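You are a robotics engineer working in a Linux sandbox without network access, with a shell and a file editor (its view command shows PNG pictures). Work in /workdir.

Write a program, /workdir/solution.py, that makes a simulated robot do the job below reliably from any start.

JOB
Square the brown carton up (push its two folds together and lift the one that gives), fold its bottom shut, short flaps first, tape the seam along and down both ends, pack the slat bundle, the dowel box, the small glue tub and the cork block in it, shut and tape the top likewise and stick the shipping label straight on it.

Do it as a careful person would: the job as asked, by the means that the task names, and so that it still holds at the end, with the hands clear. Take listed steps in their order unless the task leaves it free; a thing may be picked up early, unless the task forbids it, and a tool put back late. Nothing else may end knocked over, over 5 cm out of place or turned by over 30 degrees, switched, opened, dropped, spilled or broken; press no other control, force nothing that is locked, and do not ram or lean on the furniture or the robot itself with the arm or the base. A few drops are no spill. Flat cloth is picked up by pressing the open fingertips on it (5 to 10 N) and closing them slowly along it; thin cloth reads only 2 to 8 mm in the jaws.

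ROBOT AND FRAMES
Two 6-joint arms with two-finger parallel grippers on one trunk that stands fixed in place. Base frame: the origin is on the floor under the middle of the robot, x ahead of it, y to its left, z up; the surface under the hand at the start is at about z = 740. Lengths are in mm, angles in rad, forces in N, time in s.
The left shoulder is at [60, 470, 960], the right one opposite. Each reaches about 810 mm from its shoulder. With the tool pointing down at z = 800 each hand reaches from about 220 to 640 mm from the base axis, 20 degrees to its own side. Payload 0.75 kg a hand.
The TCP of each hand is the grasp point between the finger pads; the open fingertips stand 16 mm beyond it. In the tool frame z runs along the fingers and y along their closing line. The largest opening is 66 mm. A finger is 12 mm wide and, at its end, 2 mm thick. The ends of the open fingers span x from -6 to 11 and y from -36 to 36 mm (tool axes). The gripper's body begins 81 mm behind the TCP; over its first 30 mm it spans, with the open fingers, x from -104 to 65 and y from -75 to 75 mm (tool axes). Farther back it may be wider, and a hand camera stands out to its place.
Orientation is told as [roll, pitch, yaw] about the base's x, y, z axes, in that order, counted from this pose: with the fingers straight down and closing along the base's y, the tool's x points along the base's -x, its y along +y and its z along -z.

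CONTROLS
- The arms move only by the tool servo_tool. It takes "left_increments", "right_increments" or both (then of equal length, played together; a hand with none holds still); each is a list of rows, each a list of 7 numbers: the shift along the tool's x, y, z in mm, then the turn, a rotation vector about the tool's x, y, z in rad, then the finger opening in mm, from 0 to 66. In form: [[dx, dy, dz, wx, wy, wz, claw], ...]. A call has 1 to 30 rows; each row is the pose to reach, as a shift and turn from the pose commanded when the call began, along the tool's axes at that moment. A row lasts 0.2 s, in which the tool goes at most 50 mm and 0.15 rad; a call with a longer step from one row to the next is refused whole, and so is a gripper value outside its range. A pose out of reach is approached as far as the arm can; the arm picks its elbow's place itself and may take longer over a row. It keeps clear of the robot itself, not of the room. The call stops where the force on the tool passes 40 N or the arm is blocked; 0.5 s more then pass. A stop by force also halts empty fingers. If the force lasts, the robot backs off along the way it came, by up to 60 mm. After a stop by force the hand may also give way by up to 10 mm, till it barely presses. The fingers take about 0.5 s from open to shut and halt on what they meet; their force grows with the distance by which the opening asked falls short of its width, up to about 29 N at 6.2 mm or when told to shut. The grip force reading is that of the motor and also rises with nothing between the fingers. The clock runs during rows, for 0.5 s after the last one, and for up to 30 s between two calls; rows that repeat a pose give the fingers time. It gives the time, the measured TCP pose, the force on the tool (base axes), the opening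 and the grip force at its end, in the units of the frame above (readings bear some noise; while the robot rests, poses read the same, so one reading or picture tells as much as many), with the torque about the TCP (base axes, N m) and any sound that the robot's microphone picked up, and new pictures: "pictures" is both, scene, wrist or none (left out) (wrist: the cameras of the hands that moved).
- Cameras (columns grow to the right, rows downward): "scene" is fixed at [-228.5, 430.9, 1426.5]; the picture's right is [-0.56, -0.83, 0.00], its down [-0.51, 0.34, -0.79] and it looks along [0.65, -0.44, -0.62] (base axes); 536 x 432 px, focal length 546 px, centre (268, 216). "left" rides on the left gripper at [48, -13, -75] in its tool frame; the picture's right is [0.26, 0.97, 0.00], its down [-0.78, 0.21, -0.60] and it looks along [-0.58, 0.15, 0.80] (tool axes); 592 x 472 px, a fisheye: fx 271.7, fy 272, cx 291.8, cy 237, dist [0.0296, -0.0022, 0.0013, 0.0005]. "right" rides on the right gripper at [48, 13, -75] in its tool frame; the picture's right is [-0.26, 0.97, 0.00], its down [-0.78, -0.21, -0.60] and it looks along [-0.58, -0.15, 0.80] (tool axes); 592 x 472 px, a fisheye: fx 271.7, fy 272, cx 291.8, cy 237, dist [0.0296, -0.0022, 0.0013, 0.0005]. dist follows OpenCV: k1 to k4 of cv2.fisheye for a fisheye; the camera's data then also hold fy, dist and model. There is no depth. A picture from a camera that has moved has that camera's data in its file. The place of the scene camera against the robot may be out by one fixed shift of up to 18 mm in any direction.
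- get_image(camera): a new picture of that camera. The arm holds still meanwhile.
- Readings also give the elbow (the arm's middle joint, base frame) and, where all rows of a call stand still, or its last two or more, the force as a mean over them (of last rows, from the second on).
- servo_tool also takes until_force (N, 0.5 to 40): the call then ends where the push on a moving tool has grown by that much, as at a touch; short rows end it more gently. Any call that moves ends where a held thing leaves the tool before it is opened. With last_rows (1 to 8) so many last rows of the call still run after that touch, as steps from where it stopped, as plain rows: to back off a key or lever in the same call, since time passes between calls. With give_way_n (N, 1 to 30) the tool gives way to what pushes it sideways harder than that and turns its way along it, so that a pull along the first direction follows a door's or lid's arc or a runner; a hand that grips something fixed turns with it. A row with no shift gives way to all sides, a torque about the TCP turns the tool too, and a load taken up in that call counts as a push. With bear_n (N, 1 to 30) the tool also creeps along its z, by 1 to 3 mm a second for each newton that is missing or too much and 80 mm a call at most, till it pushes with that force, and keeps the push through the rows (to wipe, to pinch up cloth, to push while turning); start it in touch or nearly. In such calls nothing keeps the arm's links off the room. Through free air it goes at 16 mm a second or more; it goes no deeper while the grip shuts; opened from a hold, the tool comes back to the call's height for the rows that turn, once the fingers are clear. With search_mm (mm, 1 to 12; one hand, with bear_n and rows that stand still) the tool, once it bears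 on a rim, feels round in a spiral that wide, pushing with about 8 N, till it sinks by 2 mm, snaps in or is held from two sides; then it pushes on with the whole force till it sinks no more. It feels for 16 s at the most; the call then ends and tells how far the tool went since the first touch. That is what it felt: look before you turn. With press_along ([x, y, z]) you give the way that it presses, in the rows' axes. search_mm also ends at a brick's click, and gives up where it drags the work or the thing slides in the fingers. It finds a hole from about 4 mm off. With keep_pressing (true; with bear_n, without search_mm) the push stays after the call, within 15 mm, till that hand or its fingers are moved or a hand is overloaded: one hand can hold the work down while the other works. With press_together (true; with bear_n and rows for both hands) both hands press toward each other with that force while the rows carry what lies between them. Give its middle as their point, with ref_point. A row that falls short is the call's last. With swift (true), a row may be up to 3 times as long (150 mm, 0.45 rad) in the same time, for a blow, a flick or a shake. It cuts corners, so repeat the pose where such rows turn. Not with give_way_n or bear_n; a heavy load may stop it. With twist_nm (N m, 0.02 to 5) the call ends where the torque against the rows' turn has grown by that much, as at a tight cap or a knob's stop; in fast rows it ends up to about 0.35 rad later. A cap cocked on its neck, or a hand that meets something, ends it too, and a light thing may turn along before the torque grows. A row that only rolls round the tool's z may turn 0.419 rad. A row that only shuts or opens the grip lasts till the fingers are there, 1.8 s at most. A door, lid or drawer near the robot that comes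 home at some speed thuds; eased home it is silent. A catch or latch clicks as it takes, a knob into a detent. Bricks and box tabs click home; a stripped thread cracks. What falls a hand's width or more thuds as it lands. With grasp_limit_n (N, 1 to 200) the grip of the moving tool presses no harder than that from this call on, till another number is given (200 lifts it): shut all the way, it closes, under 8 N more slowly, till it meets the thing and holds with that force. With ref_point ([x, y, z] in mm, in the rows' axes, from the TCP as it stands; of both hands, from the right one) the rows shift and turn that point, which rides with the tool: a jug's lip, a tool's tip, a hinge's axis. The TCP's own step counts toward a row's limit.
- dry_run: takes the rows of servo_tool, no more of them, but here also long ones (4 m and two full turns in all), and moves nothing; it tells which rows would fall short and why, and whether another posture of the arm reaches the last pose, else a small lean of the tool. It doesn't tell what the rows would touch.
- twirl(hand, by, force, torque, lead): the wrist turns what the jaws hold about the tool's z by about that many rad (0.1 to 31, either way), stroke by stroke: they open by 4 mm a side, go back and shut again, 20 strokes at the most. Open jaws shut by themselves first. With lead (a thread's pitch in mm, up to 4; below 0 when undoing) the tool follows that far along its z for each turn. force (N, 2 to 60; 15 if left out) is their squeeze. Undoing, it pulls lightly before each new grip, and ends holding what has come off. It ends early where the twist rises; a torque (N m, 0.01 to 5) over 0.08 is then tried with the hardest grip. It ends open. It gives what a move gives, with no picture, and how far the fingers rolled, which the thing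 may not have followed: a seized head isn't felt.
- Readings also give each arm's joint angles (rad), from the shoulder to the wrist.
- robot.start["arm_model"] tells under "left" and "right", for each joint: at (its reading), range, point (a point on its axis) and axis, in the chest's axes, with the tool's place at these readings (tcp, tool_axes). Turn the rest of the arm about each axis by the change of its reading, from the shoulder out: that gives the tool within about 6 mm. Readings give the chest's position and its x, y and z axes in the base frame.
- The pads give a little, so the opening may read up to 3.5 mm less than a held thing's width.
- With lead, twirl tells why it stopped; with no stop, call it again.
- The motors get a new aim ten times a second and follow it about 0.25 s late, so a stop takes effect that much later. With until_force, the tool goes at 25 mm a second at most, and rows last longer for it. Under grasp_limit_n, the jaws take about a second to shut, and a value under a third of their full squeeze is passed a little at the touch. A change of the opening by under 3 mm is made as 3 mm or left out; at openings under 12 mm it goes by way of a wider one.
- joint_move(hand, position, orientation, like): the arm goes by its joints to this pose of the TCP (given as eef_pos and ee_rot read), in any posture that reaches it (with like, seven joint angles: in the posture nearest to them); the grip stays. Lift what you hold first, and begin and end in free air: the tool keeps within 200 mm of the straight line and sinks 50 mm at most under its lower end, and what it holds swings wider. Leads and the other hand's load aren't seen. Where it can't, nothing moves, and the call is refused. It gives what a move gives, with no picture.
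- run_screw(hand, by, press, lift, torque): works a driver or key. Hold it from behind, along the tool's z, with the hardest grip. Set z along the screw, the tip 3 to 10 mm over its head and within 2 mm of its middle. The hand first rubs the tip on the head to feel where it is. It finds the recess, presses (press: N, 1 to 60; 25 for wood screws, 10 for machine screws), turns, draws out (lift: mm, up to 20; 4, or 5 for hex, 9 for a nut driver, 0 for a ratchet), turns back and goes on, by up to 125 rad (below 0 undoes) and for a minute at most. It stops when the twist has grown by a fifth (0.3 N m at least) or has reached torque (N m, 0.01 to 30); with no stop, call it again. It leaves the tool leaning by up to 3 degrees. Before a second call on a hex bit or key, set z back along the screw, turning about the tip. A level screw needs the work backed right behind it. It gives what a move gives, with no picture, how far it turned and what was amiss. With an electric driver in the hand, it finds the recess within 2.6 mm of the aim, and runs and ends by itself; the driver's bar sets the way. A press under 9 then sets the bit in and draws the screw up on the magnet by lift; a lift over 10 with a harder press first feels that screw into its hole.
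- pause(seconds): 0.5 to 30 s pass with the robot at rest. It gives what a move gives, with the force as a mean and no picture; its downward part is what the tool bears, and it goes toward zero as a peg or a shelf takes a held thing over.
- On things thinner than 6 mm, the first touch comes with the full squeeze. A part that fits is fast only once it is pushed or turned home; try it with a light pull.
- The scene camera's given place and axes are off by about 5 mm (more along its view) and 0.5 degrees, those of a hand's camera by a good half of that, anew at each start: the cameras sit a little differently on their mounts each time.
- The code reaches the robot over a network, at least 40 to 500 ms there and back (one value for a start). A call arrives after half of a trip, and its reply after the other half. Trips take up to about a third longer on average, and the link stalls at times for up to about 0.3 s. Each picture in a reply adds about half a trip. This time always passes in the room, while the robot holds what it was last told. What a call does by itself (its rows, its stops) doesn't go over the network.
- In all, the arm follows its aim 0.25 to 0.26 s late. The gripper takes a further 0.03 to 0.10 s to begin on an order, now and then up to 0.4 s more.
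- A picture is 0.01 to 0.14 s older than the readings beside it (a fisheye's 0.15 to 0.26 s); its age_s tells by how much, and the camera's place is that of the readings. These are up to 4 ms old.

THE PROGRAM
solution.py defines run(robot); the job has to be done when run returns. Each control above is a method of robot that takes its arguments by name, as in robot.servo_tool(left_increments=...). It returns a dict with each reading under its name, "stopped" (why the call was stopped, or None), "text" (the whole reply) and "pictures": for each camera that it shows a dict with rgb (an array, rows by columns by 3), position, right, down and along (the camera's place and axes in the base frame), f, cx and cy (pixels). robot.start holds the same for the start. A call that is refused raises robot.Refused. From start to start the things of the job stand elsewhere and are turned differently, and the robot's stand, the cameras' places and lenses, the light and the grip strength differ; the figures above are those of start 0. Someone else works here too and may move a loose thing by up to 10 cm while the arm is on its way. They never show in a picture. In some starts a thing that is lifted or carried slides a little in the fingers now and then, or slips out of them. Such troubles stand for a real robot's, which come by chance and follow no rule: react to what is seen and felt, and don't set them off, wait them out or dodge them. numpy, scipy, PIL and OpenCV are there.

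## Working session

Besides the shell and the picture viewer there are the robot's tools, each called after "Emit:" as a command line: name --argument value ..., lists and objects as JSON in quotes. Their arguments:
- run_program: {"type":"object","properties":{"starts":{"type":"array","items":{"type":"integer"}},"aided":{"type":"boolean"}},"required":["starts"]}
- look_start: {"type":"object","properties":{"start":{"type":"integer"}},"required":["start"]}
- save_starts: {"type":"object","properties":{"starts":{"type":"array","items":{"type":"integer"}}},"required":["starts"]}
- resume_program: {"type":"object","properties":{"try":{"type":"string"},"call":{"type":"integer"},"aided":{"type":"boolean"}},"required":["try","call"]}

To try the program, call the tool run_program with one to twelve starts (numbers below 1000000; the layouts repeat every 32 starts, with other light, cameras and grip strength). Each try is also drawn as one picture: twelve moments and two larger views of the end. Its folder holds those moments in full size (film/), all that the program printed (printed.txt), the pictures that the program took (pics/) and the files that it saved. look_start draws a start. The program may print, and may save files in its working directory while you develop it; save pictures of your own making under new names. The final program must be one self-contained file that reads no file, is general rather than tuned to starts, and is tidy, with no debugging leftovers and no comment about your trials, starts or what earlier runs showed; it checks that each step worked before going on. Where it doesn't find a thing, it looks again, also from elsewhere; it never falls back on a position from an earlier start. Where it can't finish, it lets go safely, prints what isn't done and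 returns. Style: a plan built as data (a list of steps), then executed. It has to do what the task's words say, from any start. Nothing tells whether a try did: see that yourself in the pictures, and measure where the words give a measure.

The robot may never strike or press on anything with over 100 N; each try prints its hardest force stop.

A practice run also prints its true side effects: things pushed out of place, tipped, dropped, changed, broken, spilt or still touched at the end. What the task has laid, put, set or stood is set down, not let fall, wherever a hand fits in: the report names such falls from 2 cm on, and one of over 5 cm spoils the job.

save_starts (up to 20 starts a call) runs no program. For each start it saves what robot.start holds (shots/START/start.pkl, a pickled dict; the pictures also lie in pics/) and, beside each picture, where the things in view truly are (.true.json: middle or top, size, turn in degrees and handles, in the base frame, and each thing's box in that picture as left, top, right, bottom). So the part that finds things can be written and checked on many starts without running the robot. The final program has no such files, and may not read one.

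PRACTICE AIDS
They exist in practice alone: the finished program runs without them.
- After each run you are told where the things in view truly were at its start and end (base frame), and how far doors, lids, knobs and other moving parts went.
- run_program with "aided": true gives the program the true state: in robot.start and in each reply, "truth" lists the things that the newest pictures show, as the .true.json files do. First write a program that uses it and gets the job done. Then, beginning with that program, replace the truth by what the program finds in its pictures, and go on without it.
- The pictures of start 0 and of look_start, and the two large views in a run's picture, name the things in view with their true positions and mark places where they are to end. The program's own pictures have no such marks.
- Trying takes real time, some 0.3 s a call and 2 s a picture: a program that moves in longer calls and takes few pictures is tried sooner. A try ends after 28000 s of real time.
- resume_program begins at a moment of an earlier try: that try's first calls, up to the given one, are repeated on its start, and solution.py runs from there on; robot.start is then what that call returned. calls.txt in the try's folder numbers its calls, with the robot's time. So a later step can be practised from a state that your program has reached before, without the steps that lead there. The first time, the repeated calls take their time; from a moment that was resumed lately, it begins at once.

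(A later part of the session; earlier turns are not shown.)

```bash
cd /workdir; sed -n 401,760p src/i_steps.py; cat dev/devtools.py dev/y1.py
```

```text
def fold_front_flap(job):
    """Folds the front flap and holds it down; meanwhile the tipped back flap keeps the short flaps from rising."""
    robot = job.robot
    left, right = robot.arms
    if job.carton.shut:
        return
    leave = None if job.carton.trapped else lever(job, 0)
    if leave:
        withdraw(robot, right, 40)
        outcomes = (job.carton.folded(far, back, job.carton.flaps[2], 92) for far, back in ((88, 33), (55, 5)))
        require(job.observe(*outcomes, flaps=(4, 3, 3, 0)).flaps[0] > 18, "the back flap does not tip over")
    angles = np.linspace(job.carton.flaps[2], 90, 10)

    def ways(carton):
        return {right: front_flap_paths(carton, angles)}, [carton.folded(90, 35, a) for a in (*angles[[0, 0]], *angles)]

    path = approach(job, ways)[right]
    robot.move({right: path, left: [left.push - bool(leave) * push * (1, 1, 0) for _, _, push in path]}, step=7)
    robot.go(right, -22 * Z)
    outcomes = (job.carton.folded(90, job.carton.flaps[0], angle) for angle in (90, angles[0]))
    require(job.observe(*outcomes, flaps=(3, 0, 3, 0)).flaps[2] > 75, "the front flap does not go down")
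    if leave:
        leave()
        job.carton = job.carton.folded(90, 13, 90)


def fold_back_flap(job):
    """Folds the back flap; then the left hand holds both long flaps down."""
    robot, angles = job.robot, np.linspace(max(job.carton.flaps[0] - 13, 0), 90, 10)
    left, right = robot.arms
    if job.carton.shut:
        look_at_tape(job)
        return

    def ways(carton):
        return ({left: back_flap_paths(carton.folded(90, angles[0]), angles)},
                [carton.folded(90, a, 90) for a in (*angles[[0, 0]], *angles, 90, 90)])

    paths = approach(job, ways)
    paths[right] = [right.push - push * (1, 1, 0) for _, _, push in paths[left]]
    robot.move(paths, step=7, hold=2)
    withdraw(robot, right)
    outcomes = (job.carton.folded(90, *angles) for angles in ((90, 90), (90, 50), (50, 90), (50, 50), (13, 50)))
    require(job.observe(*outcomes, flaps=(3, 0, 3, 0)).shut, "the long flaps do not stay down")
    job.bare = np.ones(len(TAPE_TRACK), bool)


def pick(job, arm, name, ways, hold):
    """Takes a thing up; ways gives the paths down to it, and hold is the tool's pose in the thing's axes."""
    robot = job.robot
    for _ in range(7):
        if arm in job.held:
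            return
        T = locate(job, arm, name)
        path = enter(job, arm, ways(T), without=name, enough=10)
        if not job.spot(name, job.glance(arm)) or not near(job.things[name], T):
            continue
        job.homes.setdefault(name, job.things[name])
        path = [(job.things[name] @ inv(T) @ tool, opening) for tool, opening in path]
        for waypoint in path[1:]:
            robot.go(arm, waypoint, step=12, hold=2)
            robot.settle(arm)
        robot.go(arm, 0.0, hold=6, grasp_limit_n=SQUEEZES[name])
        print('  grip', name, arm.width, arm.squeeze, (arm.now - arm.aim)[:3, 3].round(1))  #dev
        job.take(arm, name, inv(hold), path)
        try:
            if abs(arm.width - GRIP_WIDTHS[name]) < 7:
                robot.go(arm, path[1][0], path[0][0], step=10, hold=1)
                continue
        except Slip:
            pass
        job.let_go(arm, path[0][1])
        robot.go(arm, path[0])
    raise Failure(f"the {name} does not stay in the hand")


def set_down(job, arm, paths, opening=None):
    """Lowers what the hand holds along one of these paths, lets go of it and returns the way it came."""
    robot = job.robot
    path = enter(job, arm, [[(T, 0.0) for T, _ in path] for path in paths], enough=10, least=-8)
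    slid = path[-1][0][:3, :3] @ (job.first_grips[arm] @ inv(job.see_grip(arm)))[:3, 3]
    poses = [shift(slid) @ T for T, _ in path]
    try:
        robot.go(arm, *poses[:-1], step=15, hold=2)
        robot.settle(arm)
        robot.go(arm, poses[-1], step=6, hold=2)
    except Slip:
        poses = [T for T in poses if T[2, 3] > arm.now[2, 3]] + [arm.now]
    print('  down', I(slid), '|', I((arm.now - arm.aim)[:3, 3]))  #dev
    job.let_go(arm, opening or paths[0][0][1])
    robot.go(arm, *poses[-2::-1], step=15, hold=1, grasp_limit_n=200)


def put_back(job):
    """Sets what the hands hold down where they took it."""
    for arm, (name, _) in list(job.held.items()):
        set_down(job, arm, [job.ways_back[arm]])
        if name in job.things:
            locate(job, arm, name)


def take_gun(job):
    pick(job, job.robot.right, "gun", gun_paths, GUN_HOLD)


def pin(job):
    """The left hand pins the shut carton to the table, out of the gun's way."""
    left = job.robot.left
    job.robot.go(left, *approach(job, lambda carton: ({left: pin_paths(carton)}, ()))[left], step=8, hold=1)


def guide_roller(job, *places):
    """Takes the gun's roller through these places; gives what is heard meanwhile."""
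    robot, right = job.robot, job.robot.right
    robot.heard = ""
    robot.go(right, *(roller_at(job.carton, job.held[right][1], *place) for place in places), step=5, hold=3)
    if not right.push.any():
        robot.settle(right, within=3)
    'DRY' in globals() or print('  s', I(places[-1]), '|', I((right.now - right.aim)[:3, 3] @ job.carton.T[:3, :3]), right.width, robot.heard.replace('heard: ', ' '))  #dev
    return robot.heard


def lay_tape(job, start, end, push, rips):
    """Presses tape on from one place of the roller to another, harder each time until it is heard to unroll."""
    start, end, push = vec(*start), vec(*end), vec(*push)
    off, heard = np.r_[-12 * unit(push), 0], ""
    for force in (push, 1.25 * push, 1.5 * push):
        guide_roller(job, start + off)
        job.observe()
        job.see_grip(job.robot.right)
        guide_roller(job, start + off)
        heard += guide_roller(job, start, (*start, *force), (*end, *force))
        guide_roller(job, end, end + off)
        if heard.count("rip") >= rips:
            break


def tape_seam(job):
    """Tapes up the far wall, along the seam and down the near wall, and tips the gun onto its blade."""
    robot, bare = job.robot, job.bare
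    left, right = robot.arms
    if not bare.any():
        return
    take_gun(job)
    if not left.push.any():
        pin(job)
    outline = [(145, -8, -9), (130, 72, 0), (35, 59, 10)]
    enter(job, right, [[roller_at(job.carton, job.held[right][1], *place) for place in outline]])
    lay_tape(job, (126, -8, -9), (126, 40, -9), (-10, 0), bare[:2].sum())
    guide_roller(job, (134, 72, 0))
    lay_tape(job, (94, 59, 8), (28, 59, 10), (0, -14), bare[2:5].sum())
    withdraw(robot, left)
    pin(job)
    lay_tape(job, (28, 59, 10), (-106, 59, 12), (0, -14), bare[5:9].sum())
    guide_roller(job, (-134, 68, 45))
    lay_tape(job, (-126, 42, 67), (-126, 0, 67), (8, 0), bare[9:].sum())
    guide_roller(job, (-126, 2, 67), (-126, 2, 67, 8))
    cut = any("snap" in guide_roller(job, (-126, 2, tilt, force)) for tilt, force in ((46, 8), (40, 10), (34, 13)))
    away = (-150, 0, 40), (-145, 85, 36), (60, 120, 10)
    robot.go(right, *(roller_at(job.carton, job.held[right][1], *place) for place in away), step=12)
    withdraw(robot, left)
    require(cut or not bare.all(), "the tape is not cut")


def look_at_tape(job):
    """Looks at the seam from both ends and notes where it is still bare."""
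    job.bare = True
    for aside in (0, 0.6, -0.6):
        for arm, x in zip(job.robot.arms, (-1, 1)):
            watch(job, arm, apply(job.carton.T, (x * LENGTH / 2, 0, 30)), 260, job.carton.T[:3, :3] @ (x, aside, 0))
        carton = job.observe()
        contrast = tape_contrast(job.views, carton)
        print('  tape', I(contrast))  #dev
        job.bare &= contrast < TAPE_TRACK[:, 2]
        if not job.bare.any():
            break


def check_tape(job):
    look_at_tape(job)
    require(not job.bare.any(), "the tape does not cover the whole seam")


def turn_over(job):
    """Squeezes the carton between both hands, rolls it over and sets it on its bottom at the packing place."""
    robot = job.robot
    left, right = robot.arms
    if job.carton.flaps[4] > 45:
        return
    air, goal = planar(420, 0, -24, TABLE + 220), shift(0, 0, 1) @ at_packing(job).T @ turn(Y, 180)

    def ways(carton, sense):
        rolls = [air @ turn(Y, sense * angle, -30 * Z) for angle in range(0, 181, 30)]
        poses = [carton.T, carton.T, blend(shift(0, 0, 40) @ carton.T, air, 0.2), *rolls, shift(0, 0, 50) @ goal, goal, goal]
        cartons = [carton.changed(T=T) for T in poses]
        return {left: [squeeze_path(cartons, 1, 0.0, (0.7, aside)) for aside in (0, 0.3, -0.3)],
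                right: [squeeze_path(cartons, -1, 32.0, slant, -sense * roll)
                        for slant in ((0.08, 0.04), (0.12, 0), (0.09, 0.1)) for roll in (90, 105, 120, 75, -90)]}, cartons

    sense = max((1, -1), key=lambda sense: margin_of(job, *ways(job.carton, sense)))
    paths = approach(job, lambda carton: ways(carton, sense), enough=12)
    job.mishaps = [job.carton.changed(T=goal).turned_over().turned_round(), job.carton]
    robot.move({arm: [path[0], path[1][0], *np.linspace(0 * Z, path[1][2], 8)] for arm, path in paths.items()}, step=6, hold=2)
    robot.move(part(paths, 2, -1), step=10, hold=2)
    robot.move({arm: [*np.linspace(arm.push, 0 * Z, 8), path[-1]] for arm, path in paths.items()}, step=8, hold=1)
    for arm in robot.arms:
        withdraw(robot, arm)
    require(job.observe(*job.mishaps).flaps[4] > 45, "the carton has not turned over")
    job.mishaps = []


def seen_inside(job, name):
    """Whether the item is seen in the carton, below its rim, at once or from another side."""
    (height, parts), carton = LOOKS[name], job.carton
    for arm in (None, *job.robot.arms):
        if arm:
            watch(job, arm, carton.T[:3, 3] + 60 * Z, 260)
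        views, guesses = job.glance(*job.robot.arms), [job.things[name]]
        for below in (5, 37):
            guesses += search(views, (height + below, parts), carton.T, np.arange(-82.5, 91, 7.5), carton.boxes())
        fits = [fit_thing(views, name, T, STOWED, carton.boxes()) for T in guesses]
        print('  in', name, *[f'{share:.2f}' + '*' * (not carton.holds(T, 36)) for _, share, T in fits])  #dev
        if any(share > 0.42 and carton.holds(T, 36) for _, share, T in fits):
            return True
    return False


def pack(job, name):
    left, offset = job.robot.left, SLOTS[name][3]
    park(job, job.robot.right)
    if left in job.held or not job.carton.holds(job.things[name], 120):
        if left not in job.held and packing_margin(job, name, locate(job, left, name), 13) < 2:
            move_item(job, name, work_room(job))
        pick(job, left, name, lambda T: grasp_paths(name, T, PACK_LEAN, 13, offset), top_hold(name, PACK_LEAN, offset))
        path = approach(job, lambda carton: ({left: [stow_path(carton, name, *SLOTS[name])]}, ()), least=-8)[left]
        set_down(job, left, [path], min(left.width + 14, 66.0))
        peek(job, name)  #dev
    outside = not seen_inside(job, name) and job.spot(name, job.glance(*job.robot.arms), anywhere=True)
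    require(not outside, f"the {name} is not in the carton")
    del job.things[name]


def label_places(carton):
    return [carton.T @ planar(0, -34, yaw, HEIGHT / 2 + 2) for yaw in (90, -90)]


def take_label(job):
    robot, right = job.robot, job.robot.right
    holds = [hold for hold in label_holds()
             if any(margin_of(job, {right: label_paths(T, [hold])}) > 6 for T in label_places(job.carton))]
    for _ in range(6):
        if right in job.held:
            park(job, right)
            dark, seen = colour_misses(job.glance(right), boxes_of("label", job.things["feeder"]), ["white"], ())
            print('  feeder', dark, seen)  #dev
            if dark[0] >= 0.5 * seen[0]:
                return
            job.let_go(right, 26.0)
        T = locate(job, right, "feeder")
        number = reach(job, {right: label_paths(T, holds)}, without="feeder", enough=10)[right]
        job.spot("feeder", job.glance(right))
        if near(job.things["feeder"], T):
            path = label_paths(job.things["feeder"], holds)[number]
            for waypoint in path[:2]:
                robot.go(right, waypoint, step=10, hold=2)
                robot.settle(right)
            robot.go(right, 0.0, hold=5)
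            job.take(right, "label", inv(holds[number]), path[:0:-1])
            robot.go(right, path[2], step=6, hold=2)
    raise Failure("the label does not come off the feeder")


def see_label(job, T):
    """The pose of the label, if it is seen lying level near T."""
    views = job.glance(*job.robot.arms, balls=arm_balls)
    guesses = [T, *search(views, (T[2, 3] - TABLE, LOOKS["label"][1]), T, np.arange(-84, 91, 6), job.boxes())]
    _, share, seen = best(fit_thing(views, "label", guess, STOWED) for guess in guesses if gap(guess, T)[0] < 110)
    print('  label', round(share, 2), I((inv(T) @ seen)[:3, 3]), I(np.degrees(rotvec(inv(T) @ seen))))  #dev
    return upright(seen, T[2, 3]) if share > 0.42 else None


def tack_label(job):
    """Lines the label up just above its place and lays it on; the left hand tacks it down before the right lets go."""
    robot = job.robot
    left, right = robot.arms

    def ways(carton):
        return {right: [[(T, 0.0) for T, _ in path[::-1]] for place in label_places(carton)
                        for path in label_paths(shift(0, 0, 6) @ place, [inv(job.held[right][1])])]}, ()

    watch(job, left, job.carton.T[:3, 3], 380)
    for last in (False, False, True):
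        _, (down, _), (out, _) = approach(job, ways)[right]
        robot.go(right, shift(0, 0, 25) @ down, step=10, hold=2)
        robot.settle(right)
        meant = right.aim @ job.held[right][1]
        seen = see_label(job, meant)
        if last or seen is None or near(seen, meant, 6, 2):
            break
        job.hold(right, "label", inv(right.aim) @ seen)
    robot.go(right, down, step=5, hold=2)
    right.cargo = right.cargo[:0]
    tack = enter(job, left, press_paths(shift(0, 0, -31) @ meant, [(0, 25)]))
    robot.go(left, *tack[:4], step=6, hold=2)
    job.let_go(right, (shift(0, 0, 6) @ down, 12.0))
    robot.go(right, shift(0, 0, 7) @ out, step=6)
    withdraw(robot, right, 40)
    robot.go(left, *tack[4:], step=6)


def press_label(job):
    robot, spots = job.robot, list(itertools.product((-18, 18), range(-44, 45, 22)))
    left, right = robot.arms
    watch(job, right, job.carton.T[:3, 3], 430)
    robot.move(approach(job, lambda carton: ({left: press_paths(label_places(carton)[1], spots)}, ())), step=8)
    withdraw(robot, left)
    peek(job, 'label')  #dev
    place = label_places(job.observe())[1]
    seen = see_label(job, place)
    require(seen is not None and near(seen, place, 25, 8), "the label is not straight on the carton")


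def return_gun(job):
    """Puts the gun where it lay at first, having pushed the carton away from there."""
    robot, right, home = job.robot, job.robot.right, job.homes["gun"]
    put_back(job)
    if near(locate(job, right, "gun"), home, 25, 12):
        return
    goal = at_work(job, job.carton.T[2, 3] - TABLE) @ shift(0, 140, 0)

    def ways(carton):
        cartons = [carton.changed(T=blend(carton.T, goal, t)) for t in (0, 0, 0, 1)]
        return {right: shove_paths(cartons)}, cartons

    needed = np.r_[balls_of("gun", home), hand_balls(home @ GUN_HOLD, 44)]
    if Solids([job.carton.hull()]).distance(needed) < 25 and not near(job.carton.T, goal, 50, 90):
        robot.move(approach(job, ways), step=10)
        withdraw(robot, right)
        job.observe(job.carton.changed(T=goal))
    take_gun(job)
    set_down(job, right, gun_paths(home))
    require(near(locate(job, right, "gun"), home, 25, 12), "the gun is not in its place")

import pickle, os, glob, time, traceback
np.set_printoptions(precision=2, suppress=True, linewidth=200)
LOG = []; TRUTH = {}; DEV = dict(calls=0, quiet=True, time=0)
_call = Robot.call
def _devcall(self, control, **a):
    try: r = _call(self, control, **a)
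    except Refusal as e:
        print('  REFUSED', DEV['calls'], control, str(e)[:330 if DEV.get('ref') != str(e) else 20], np.round(a.get('like', 0), 2)); DEV['ref'] = str(e); raise
    DEV['calls'] += 1
    DEV['time'] = r.get('time', DEV['time'])
    for t in r.get('truth') or []: TRUTH[t['name']] = dict(t, seen=DEV['calls'])
    extra = [l for l in r['text'].split('\n') if not l.startswith(('left_', 'right_', 'time', 'chest', 'taken', 'stops so far', 'heard: rip', 'left joints', 'right joints'))]
    extra += [l for l in r['text'].split('\n') if l.startswith(('left_', 'right_')) and l.split(':')[0].split('_', 1)[1] not in ('eef_pos', 'ee_rot', 'contact_force', 'mean force', 'ft_torque', 'width', 'gripper_force', 'joint angles', 'elbow')]
    if extra or r['stopped']: print('  !', DEV['calls'], *[e.split('; the commanded')[0] for e in extra])
    if r['stopped'] and 'held thing' not in r['stopped']: st('   stop', *self.arms)
    return r
Robot.call = _devcall
_play = Robot.play
def _devplay(self, tracks, **o):
    before = {a.name: a.q for a in tracks}
    r = _play(self, tracks, **o)
    LOG.append(('play', DEV['calls'], {a.name: dict(q0=before[a.name], rows=np.array([x[0] for x in tracks[a]]), trim=a.trim.copy(), q=a.joints + a.offset, now=a.now, aim=a.aim, force=a.force, torque=a.torque, width=a.width, stopped=r) for a in tracks}))
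    return r
Robot.play = _devplay
_look = Robot.look
def _devlook(self, arm=None):
    v = _look(self, arm)
    LOG.append(('view', DEV['calls'], dict({k: x for k, x in vars(v).items() if k != 'arm'}, name=arm.name if arm else 'scene', truth=dict(TRUTH), step=DEV.get('step'), hands={a.name: (a.now, a.joints + a.offset, a.width) for a in self.arms})))
    return v
Robot.look = _devlook
def st(tag, *arms):
    for a in arms:
        print(f"{tag} #{DEV['calls']} {a.name[0]}", a.now[:3, 3].round(0), 'err', (a.now - a.aim)[:3, 3].round(1), np.degrees(rotvec(a.now @ inv(a.aim))).round(1), 'F', a.force.round(0), 'w', a.width, a.squeeze)
def tr(tag='', *more):
    o = []
    for n, t in TRUTH.items():
        if t['seen'] < DEV['calls']: continue
        if 'now' in t: o.append(''.join(w[0] for w in n.split()[2:]) + f"={t['now']:.0f}")
        elif n == 'brown carton' or any(m in n for m in more): o.insert(0, f"{n.split()[-1]} {t['centre']} yaw {t['yaw']} tilt {t['tilt']}")
    print('  T', tag, f"#{DEV['calls']}", ' '.join(o))
def dump_state(job):
    link = job.robot.link; job.robot.link = None
    try: s = pickle.dumps(_flat(job))
    finally: job.robot.link = link
    return s
def _flat(o, memo=None):
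    memo = {} if memo is None else memo
    if type(o).__name__ in globals() and hasattr(o, '__dict__') and type(o) is globals()[type(o).__name__]:
        if id(o) in memo: return ('@ref', id(o))
        memo[id(o)] = 1; return ('@obj', id(o), type(o).__name__, {k: _flat(v, memo) for k, v in vars(o).items()})
    if isinstance(o, dict): return ('@dict', [(_flat(k, memo), _flat(v, memo)) for k, v in o.items()])
    if isinstance(o, (list, tuple)): return ('@seq', type(o), [_flat(v, memo) for v in o])
    return o
def _unflat(o, memo):
    if not isinstance(o, tuple): return o
    if o[0] == '@ref': return memo[o[1]]
    if o[0] == '@dict': return {_unflat(k, memo): _unflat(v, memo) for k, v in o[1]}
    if o[0] == '@seq': return o[1](_unflat(v, memo) for v in o[2])
    x = memo[o[1]] = object.__new__(globals()[o[2]])
    for k, v in o[3].items(): x.__dict__[k] = _unflat(v, memo)
    return x
def checkpoint(job, name):
    pickle.dump((dump_state(job), DEV['calls'], dict(TRUTH), name), open(f"ck_{DEV['time']:.1f}_{job.robot.right.reading[0, 3]:.0f}.pkl", 'wb'))
    print(f"CK {name} call {DEV['calls']} t={DEV['time']:.0f}")
def restore(link):
    """job and the name of the last finished step, if this is a resumed try"""
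    for t in link.start.get('truth') or []: TRUTH[t['name']] = dict(t, seen=0)
    if link.start['time'] < 0.3: return None, None
    fs = [(abs(float(f.split('_')[-2]) + 1 - link.start['time']) // 1.6 + abs(float(f.split('_')[-1][:-4]) - link.start['right_eef_pos'][0]) // 2, -os.path.getmtime(f), f) for f in glob.glob('/workdir/runs/*/ck_*.pkl') if f.split('/')[-2].split('start')[1].split('_')[0] == os.getcwd().split('start')[1].split('_')[0]]
    f = min(fs); s, DEV['calls'], t, name = pickle.load(open(f[2], 'rb')); print('restored', f[2][14:], name, round(f[0], 2))
    for k, v in t.items(): TRUTH.setdefault(k, v)
    job = upgrade(_unflat(pickle.loads(s), {})); job.robot.link = link
    for a in job.robot.arms:
        a.read(link.start)
        for k in ('push', 'pushing'): a.__dict__.setdefault(k, np.zeros(3))
        a.__dict__.setdefault('cargo', np.zeros((0, 4))); a.__dict__.setdefault('synced', False)
    return job, name
def run_steps(link, make, steps):
    job, done = restore(link)
    if job is None: job = make(link)
    names = steps.split()
    try:
        for s in names[names.index(done) + 1 if done else 0:]:
            DEV['step'] = s; globals()[s](job); checkpoint(job, s)
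    except Failure as e: print('FAILURE', DEV['step'], e)
    except Exception: print(traceback.format_exc()[-900:])
    finally: pickle.dump(LOG, open('log.pkl', 'wb'))
import builtins
def print(*a, **k):
    with open('out.txt', 'a') as f: builtins.print(*a, file=f, **k)
STOP = 99; TRIES = 2
```

```bash
cd /workdir; cat dev/rep.py; cat dryall.py; cat f.py
```

```text
NAMES = dict(slat='slat bundle', dowel='dowel box', tub='small glue tub', cork='cork block', gun='red tape gun', feeder='shipping label', label='shipping label')
FRAME = [np.eye(4)]
def true_pose(name):
    t = TRUTH[NAMES.get(name, name)]; return FRAME[0] @ pose(t['centre'], rot(Z, t['yaw']))
def fresh(name, n=2): return NAMES[name] in TRUTH and TRUTH[NAMES[name]]['seen'] >= DEV['calls'] - n
def explain(options, scenes, idle=None):
    tracks = []
    for arm, paths in options.items():
        rs = [rate(arm, p, scenes) for p in paths]; k = int(np.argmax([r[0] for r in rs])); m, qs = rs[k]; p = paths[k]
        print(arm.name, [round(max(-99, r[0])) for r in rs][:16])
        if qs is None:
            print('   ', [max([round(ease(arm, q)) for q in arm.postures(w[0])], default=None) for w in p]); continue
        print('  ease', [round(ease(arm, q)) for q in qs]); print('  dist', [round(s.clearance(arm_balls(arm, q, w[1]))) for q, w, s in zip(qs, p, itertools.cycle(scenes))])
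        d, n, B = min((s.distance(b[None]), n, tuple(b)) for n, (q, s) in enumerate(zip(qs, itertools.cycle(scenes))) for b in arm_balls(arm, q, 0)[len(FINGER_BALLS):]); print('  ball', round(d), n, np.round(B), apply(inv(arm.fk(qs[n])), B[:3]).round())
        tracks.append([loaded_balls(arm, q, w[1]) for q, w in zip(qs, p)])
    if idle and tracks: tracks.append([loaded_balls(idle, idle.q, idle.width)] * len(tracks[0]))
    if len(tracks) == 2: print('  hands', [round(d) for d in map(ball_distance, *tracks)])
def true_carton(since=3):
    fr = {n[13:]: t for n, t in TRUTH.items() if n.startswith('brown carton') and 'centre' in t and t['seen'] >= max(x['seen'] for x in TRUTH.values()) - since}
    sides = ['back', 'right', 'front', 'left']
    a = [180 - t['now'] if n == 'back wall' else t['now'] for n, t in fr.items() if n.endswith('wall')]
    names = [s + ' wall' if s != 'front' else '' for s in sides] + [f'{s} {e} flap' for e in ('bottom', 'top') for s in sides]
    c = Carton(np.eye(4), np.mean(a) if a else 90, [TRUTH.get('brown carton ' + n, {}).get('now', 0) for n in names[4:]])
    P = np.array([(T[:3, 3], apply(FRAME[0], fr[n]['centre'])) for n, (T, _) in zip(names, c.boxes()) if n in fr]); m = P.mean(0)
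    U, _, V = np.linalg.svd((P[:, 1] - m[1]).T @ (P[:, 0] - m[0])); R = U @ np.diag([1, 1, np.linalg.det(U @ V)]) @ V
    return c.changed(T=pose(m[1] - R @ m[0], R))
def nearest_telling(c, like): return min((c, c.turned_round(), c.turned_over(), c.turned_over().turned_round()), key=lambda k: gap(k.T, like.T)[1])
def I(a): return ' '.join(str(int(round(x))) for x in np.ravel(a))
def tell(c): return f"{I(c.T[:3, 3])} y{heading(c.T[:3, 0]):.0f} c{c.corner:.0f} [{I(c.flaps[:4])}]"
def safe(f):
    def g(*a):
        try: f(*a)
        except Exception as e: print('  ?', f.__name__, repr(e)[:60])
    return g
@safe
def report_all(job, views):
    print('\n  rise', job.robot.left.rise[2].round(1))
    if TRUTH:
        FRAME[0] = np.eye(4); ks = [k for k in job.things if NAMES.get(k) in TRUTH]
        P = np.array([(true_pose(k)[:2, 3], job.things[k][:2, 3]) for k in ks]); ok = norm(P[:, 0] - P[:, 1]) < 25; m = P[ok].mean(0); a, b = (P[ok] - m).transpose(1, 0, 2)
        R = rot(Z, np.degrees(np.arctan2((a[:, 0] * b[:, 1] - a[:, 1] * b[:, 0]).sum(), (a * b).sum())))
        job.frame = FRAME[0] = pose(np.r_[m[1], 0] - R @ np.r_[m[0], 0], R)
        print('  found', *[f"{k} {norm((job.things[k] - true_pose(k))[:2, 3]):.1f}" for k in ks])
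@safe
def report_carton(job, views, expected, result):
    s, share, c = result; o = f"  C#{DEV['calls']} {s:.0f} {share:.2f} {tell(c)}"
    LOG.append(('carton', DEV['calls'], dict(expected=[vars(e) for e in expected], got=vars(c), tints={v.arm.name if v.arm else 'scene': job.tints[v.arm] for v in views}, frame=FRAME[0])))
    if TRUTH:
        t = nearest_telling(true_carton(2), c); d = gap(t.T, c.T)
        o += f' e{d[0]:.1f}' if d[0] < 4 and d[1] < 2 and abs(t.corner - c.corner) < 3 and abs(t.flaps - c.flaps).max() < 7 else f' TRUE {tell(t)} {I(t.flaps[4:])} a{d[1]:.0f}'
    print(o)
@safe
def report_thing(job, name, score, share, T):
    o = f"  L#{DEV['calls']} {name} {score:.0f} {share:.2f} {I(T[:3, 3])} y{heading(T[:, 0]):.0f}"
    if TRUTH and fresh(name): G = true_pose(name); o += f" e {I((T - G)[:3, 3])} y{wrap(heading(T[:, 0]) - heading(G[:, 0]), 180) * (name != 'tub'):.0f}" + (' TILT' * (TRUTH[NAMES[name]]['tilt'] > 3))
    print(o)
@safe
def report_grip(job, arm, score, share, T):
    name, grip = job.held[arm]; N = arm.now @ job.first_grips[arm]; D = inv(N) @ T
    o = f"  G#{DEV['calls']} {name} {score:.0f} {share:.2f} d {I(D[:3, 3])} r {np.degrees(rotvec(D)).round(1)} w{arm.width}"
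    if TRUTH and fresh(name): o += f" true {I(apply(inv(N), true_pose(name)[:3, 3]))}"
    print(o)
@safe
def peek(job, name):
    if not TRUTH or 'DRY' in globals(): return
    job.robot.look(job.robot.right if job.held else job.robot.left); t = TRUTH[NAMES[name]]; G = true_pose(name)
    N = job.robot.right.now @ job.held[job.robot.right][1] if job.held else job.carton.T
    print('  P', name, fresh(name, 0), I(apply(inv(N), G[:3, 3])), 'yaw', round(wrap(heading(G[:, 0]) - heading(N[:, 0]), 360)), 'tilt', t['tilt'])
@safe
def rel(job, tag, *arms):
    if not TRUTH or 'DRY' in globals(): return
    R = job.carton.T[:3, :3]; job.robot.look(arms[0]); c = nearest_telling(true_carton(0), job.carton)
    print('  R', tag, *[I((a.now - a.aim)[:3, 3] @ R) + ';' for a in arms], tell(c))
def upgrade(job):
    FRAME[0] = getattr(job, 'frame', np.eye(4)); return job
def run(link):
    job, done = restore(link); job = job or Job(link); n0, k0 = map(int, done.split()[0].split('.')) if done else (0, -1)
    def wrapped(n, k, step):
        def f(job):
            DEV['step'] = getattr(step, '__name__', None) or step.keywords['name']; c = DEV['calls']; step(job)
            if DEV['calls'] > c: checkpoint(job, f"{n}.{k} {DEV['step']}")
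        return f
    try:
        for n, (title, steps) in list(enumerate(PLAN))[n0:STOP]:
            steps = [wrapped(n, k, s) for k, s in enumerate(steps)]
            if not any(succeeds(job, title, [wrapped(n, -1, start_afresh)] + steps if attempt else steps[(k0 + 1) * (n == n0):]) for attempt in range(TRIES)):
                succeeds(job, 'let go', [let_go_of_all, put_back]); print('NOT DONE', title); break
        else: print('ALL DONE', round(time.process_time()))
    except Exception: print('CRASH', traceback.format_exc()[-900:])
    finally: pickle.dump(LOG, open('log.pkl', 'wb'))
"""dryall.py LAYOUTS STEPS: kinematic run on layouts from shots"""
import sys, glob, os, builtins
exec(compile(open('/workdir/solution.py').read(), 'solution.py', 'exec'))
print = builtins.print; os.chdir('/tmp'); DRY = True
ROWS = [0]
def _set(a, q):
    a.q, a.aim, a.joints = q, a.fk(q), q - a.offset; a.reading = a.fk(a.joints)
def play(self, tracks, **o):
    ROWS[0] += max(map(len, tracks.values())) + 3
    ms = []
    for k in range(max(map(len, tracks.values()))):
        ms.append(ball_distance(*[loaded_balls(a, a.q, a.opening) for a in self.arms]))
        for a, rows in tracks.items():
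            q, w, a.push = rows[min(k, len(rows) - 1)]
            d = gap(a.aim, a.fk(q))
            if d[0] > 48 or d[1] > 8.3 or abs(q - a.q).max() > .5: print('LONG ROW', a.name, d, q - a.q)
            _set(a, q); a.opening = w; a.width = (21 if a.name == 'right' else 50) if w == 0 and ('grasp_limit_n' in o or len(a.cargo) > 1) else w
    L, R = self.arms; m = ball_distance(*[loaded_balls(a, a.q, a.opening) for a in self.arms])
    m = min(m, *ms)
    if m < 8: print('HANDS CLOSE', round(m), 'bare', round(ball_distance(*[arm_balls(a, a.q, a.opening) for a in self.arms])))
def jump(self, a, q): os.environ.get("J") and print("J", a.name, a.q, q, a.aim[:3, 3].round(), a.fk(q)[:3, 3].round()); _set(a, q); a.synced = True; ROWS[0] += 8
Robot.play, Robot.jump, Robot.look, Robot.call = play, jump, lambda *a: None, lambda *a, **k: dict(text='', stopped=None)
Robot.heard = property(lambda s: 'rip ' * 5 + 'snap', lambda s, v: None)
def _obs(s, *e, **k):
    s.carton = e[0] if e else s.carton
    if s.carton.T[2, 2] > .9 and s.carton.corner == 84: s.carton = s.carton.changed(corner=83)
    return s.carton
def _spot(s, name, *a, **k): s.things[name] = upright(s.things[name], TABLE + LOOKS[name][0]); return True
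Job.observe, Job.spot, Job.glance, Job.see_grip = _obs, _spot, lambda *a, **k: [], lambda s, arm: s.held[arm][1]
import json
search = lambda *a: []
colour_misses = lambda *a: ([9], [9])
tape_contrast = lambda *a: np.ones(11) * 50
fit_thing = lambda v, n, T, *a: (50, .7, T)
def make(s):
    d = pickle.load(open(f'/workdir/shots/{s}/start.pkl', 'rb')); TRUTH.clear()
    for c in ['scene', 'left', 'right']:
        for t in json.load(open(f'/workdir/shots/{s}/pics/000_{c}.true.json'))['things']: TRUTH.setdefault(t['name'], dict(t, seen=0))
    for k, v in json.load(open('/workdir/extra.json')).get(str(s), {}).items(): TRUTH.setdefault(k, v)
    if 'brown carton' not in TRUTH:
        g = ground_of(true_carton()); TRUTH['brown carton'] = dict(centre=g[:3, 3], yaw=heading(g[:3, 0]) - 90, seen=0)
    l = TRUTH['shipping label']['centre']
    TRUTH.setdefault('red tape gun', dict(centre=[520, l[1] + 170, 769], yaw=8)); TRUTH.setdefault('small glue tub', dict(centre=[600, 400, 757], yaw=8))
    job = Job(type('L', (), dict(start=d)))
    job.things = {k: true_pose(k) for k in NAMES if k != 'label'}; t = TRUTH.get('leaflet', dict(centre=[830, TRUTH['brown carton']['centre'][1] - 60, 873], yaw=-90))
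    job.things['leaflet'] = planar(*t['centre'][:2], t['yaw'] + 90, 744) @ shift(-96, 0, 0); t = TRUTH['brown carton']
    job.carton = lying(planar(*t['centre'][:2], t['yaw'] + 90, TABLE), 2)
    job.ground = cv2.convexHull(np.float32(np.concatenate([apply(T, CORNERS * size) for T, size in job.boxes()])[:, :2]))
    job.edge = {21: 340, 8: 300, 9: 304, 11: 300, 14: 300, 18: 300}.get(s, 280)
    for a in job.robot.arms: _set(a, HOME)
    return job
if os.environ.get('OE'): exec(os.environ['OE'])
for s in eval(sys.argv[1]):
    job = make(s); out = []
    print = lambda *a, **k: out.append(str(round(max(a[1], -99))) if a[0] == '  pick' and not os.environ.get('V') else ' '.join(map(str, a))) if a[0] not in ('  touch', '  contact', '  grip', '  down', '  tape', '  in', '  label', '  feeder') else 0
    try:
        for n, (title, steps) in enumerate(PLAN):
            if n == 0: continue
            if len(sys.argv) > 2 and str(n) not in sys.argv[2].split(','):
                if n == 2: job.carton = Carton(at_work(job), 83)
                if n == 3: job.carton = Carton(at_work(job), 87, [90] * 4 + [0] * 4)
                if n == 4: job.carton = at_packing(job).changed(corner=93)
                if 5 <= n <= 8: job.things.pop(steps[0].keywords['name'])
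                if n == 9: job.homes.setdefault('gun', job.things['gun']); job.carton = Carton(at_work(job, 47.5), 93, [90] * 8)
                continue
            out.append(f'|{n}:'); t = time.time()
            for step in steps: step(job)
            if time.time() - t > 15: out.append(f'({time.time() - t:.0f}s)')
    except Failure as e: out.append(f'FAIL {e}')
    builtins.print(s, *out, flush=True, sep=os.environ.get('V') and '\n' or ' ')
"""f.py [run] [start] : compact view of out.txt files (anomalies only; A=1 for all)"""
import sys, glob, os, re
n = int(sys.argv[1]) if len(sys.argv) > 1 else max(int(d[:3]) for d in os.listdir('/workdir/runs'))
skip = os.environ.get('SKIP', '').split(',')
for d in sorted(glob.glob(f"/workdir/runs/{n:03d}_start{sys.argv[2] if len(sys.argv) > 2 else '*'}")):
    o = ['\n==' + d[14:]]
    for l in open(d + '/out.txt'):
        l = re.sub(r' +', ' ', re.sub(r'array|np.float64|[][()]', '', l)).strip().replace('. ', ' '); w = l.split()
        if not w or w[0].split('#')[0] in skip: continue
        if not os.environ.get('A'):
            if w[0] == 'pick' and float(w[1]) > -0.5 or w[0] in ('rise', 'style') or l == 'slide 130' or 'heard: snap' in l: continue
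            if w[0] == 'F' and min(map(float, w[2::3])) > .35: continue
            if w[0] == 'found' and max(map(float, w[2::2])) < 3: continue
            if w[0][:2] == 'C#' and 'TRUE' not in l and float(w[2]) > .42: continue
            if w[0][:2] == 'L#' and float(w[3]) > .4 and 'TILT' not in l and ('e' not in w or max(abs(int(x.strip('y'))) for x in w[w.index('e') + 1:]) < 4): continue
        if w[0] == 'CK': l = f"<{w[2]} {w[4]}>"
        o.append(l.replace('rip, ', 'r').replace('rip', 'r').replace('stopped in row', 'row')[:300])
    print(o[0]); print('; '.join(o[1:]))
```

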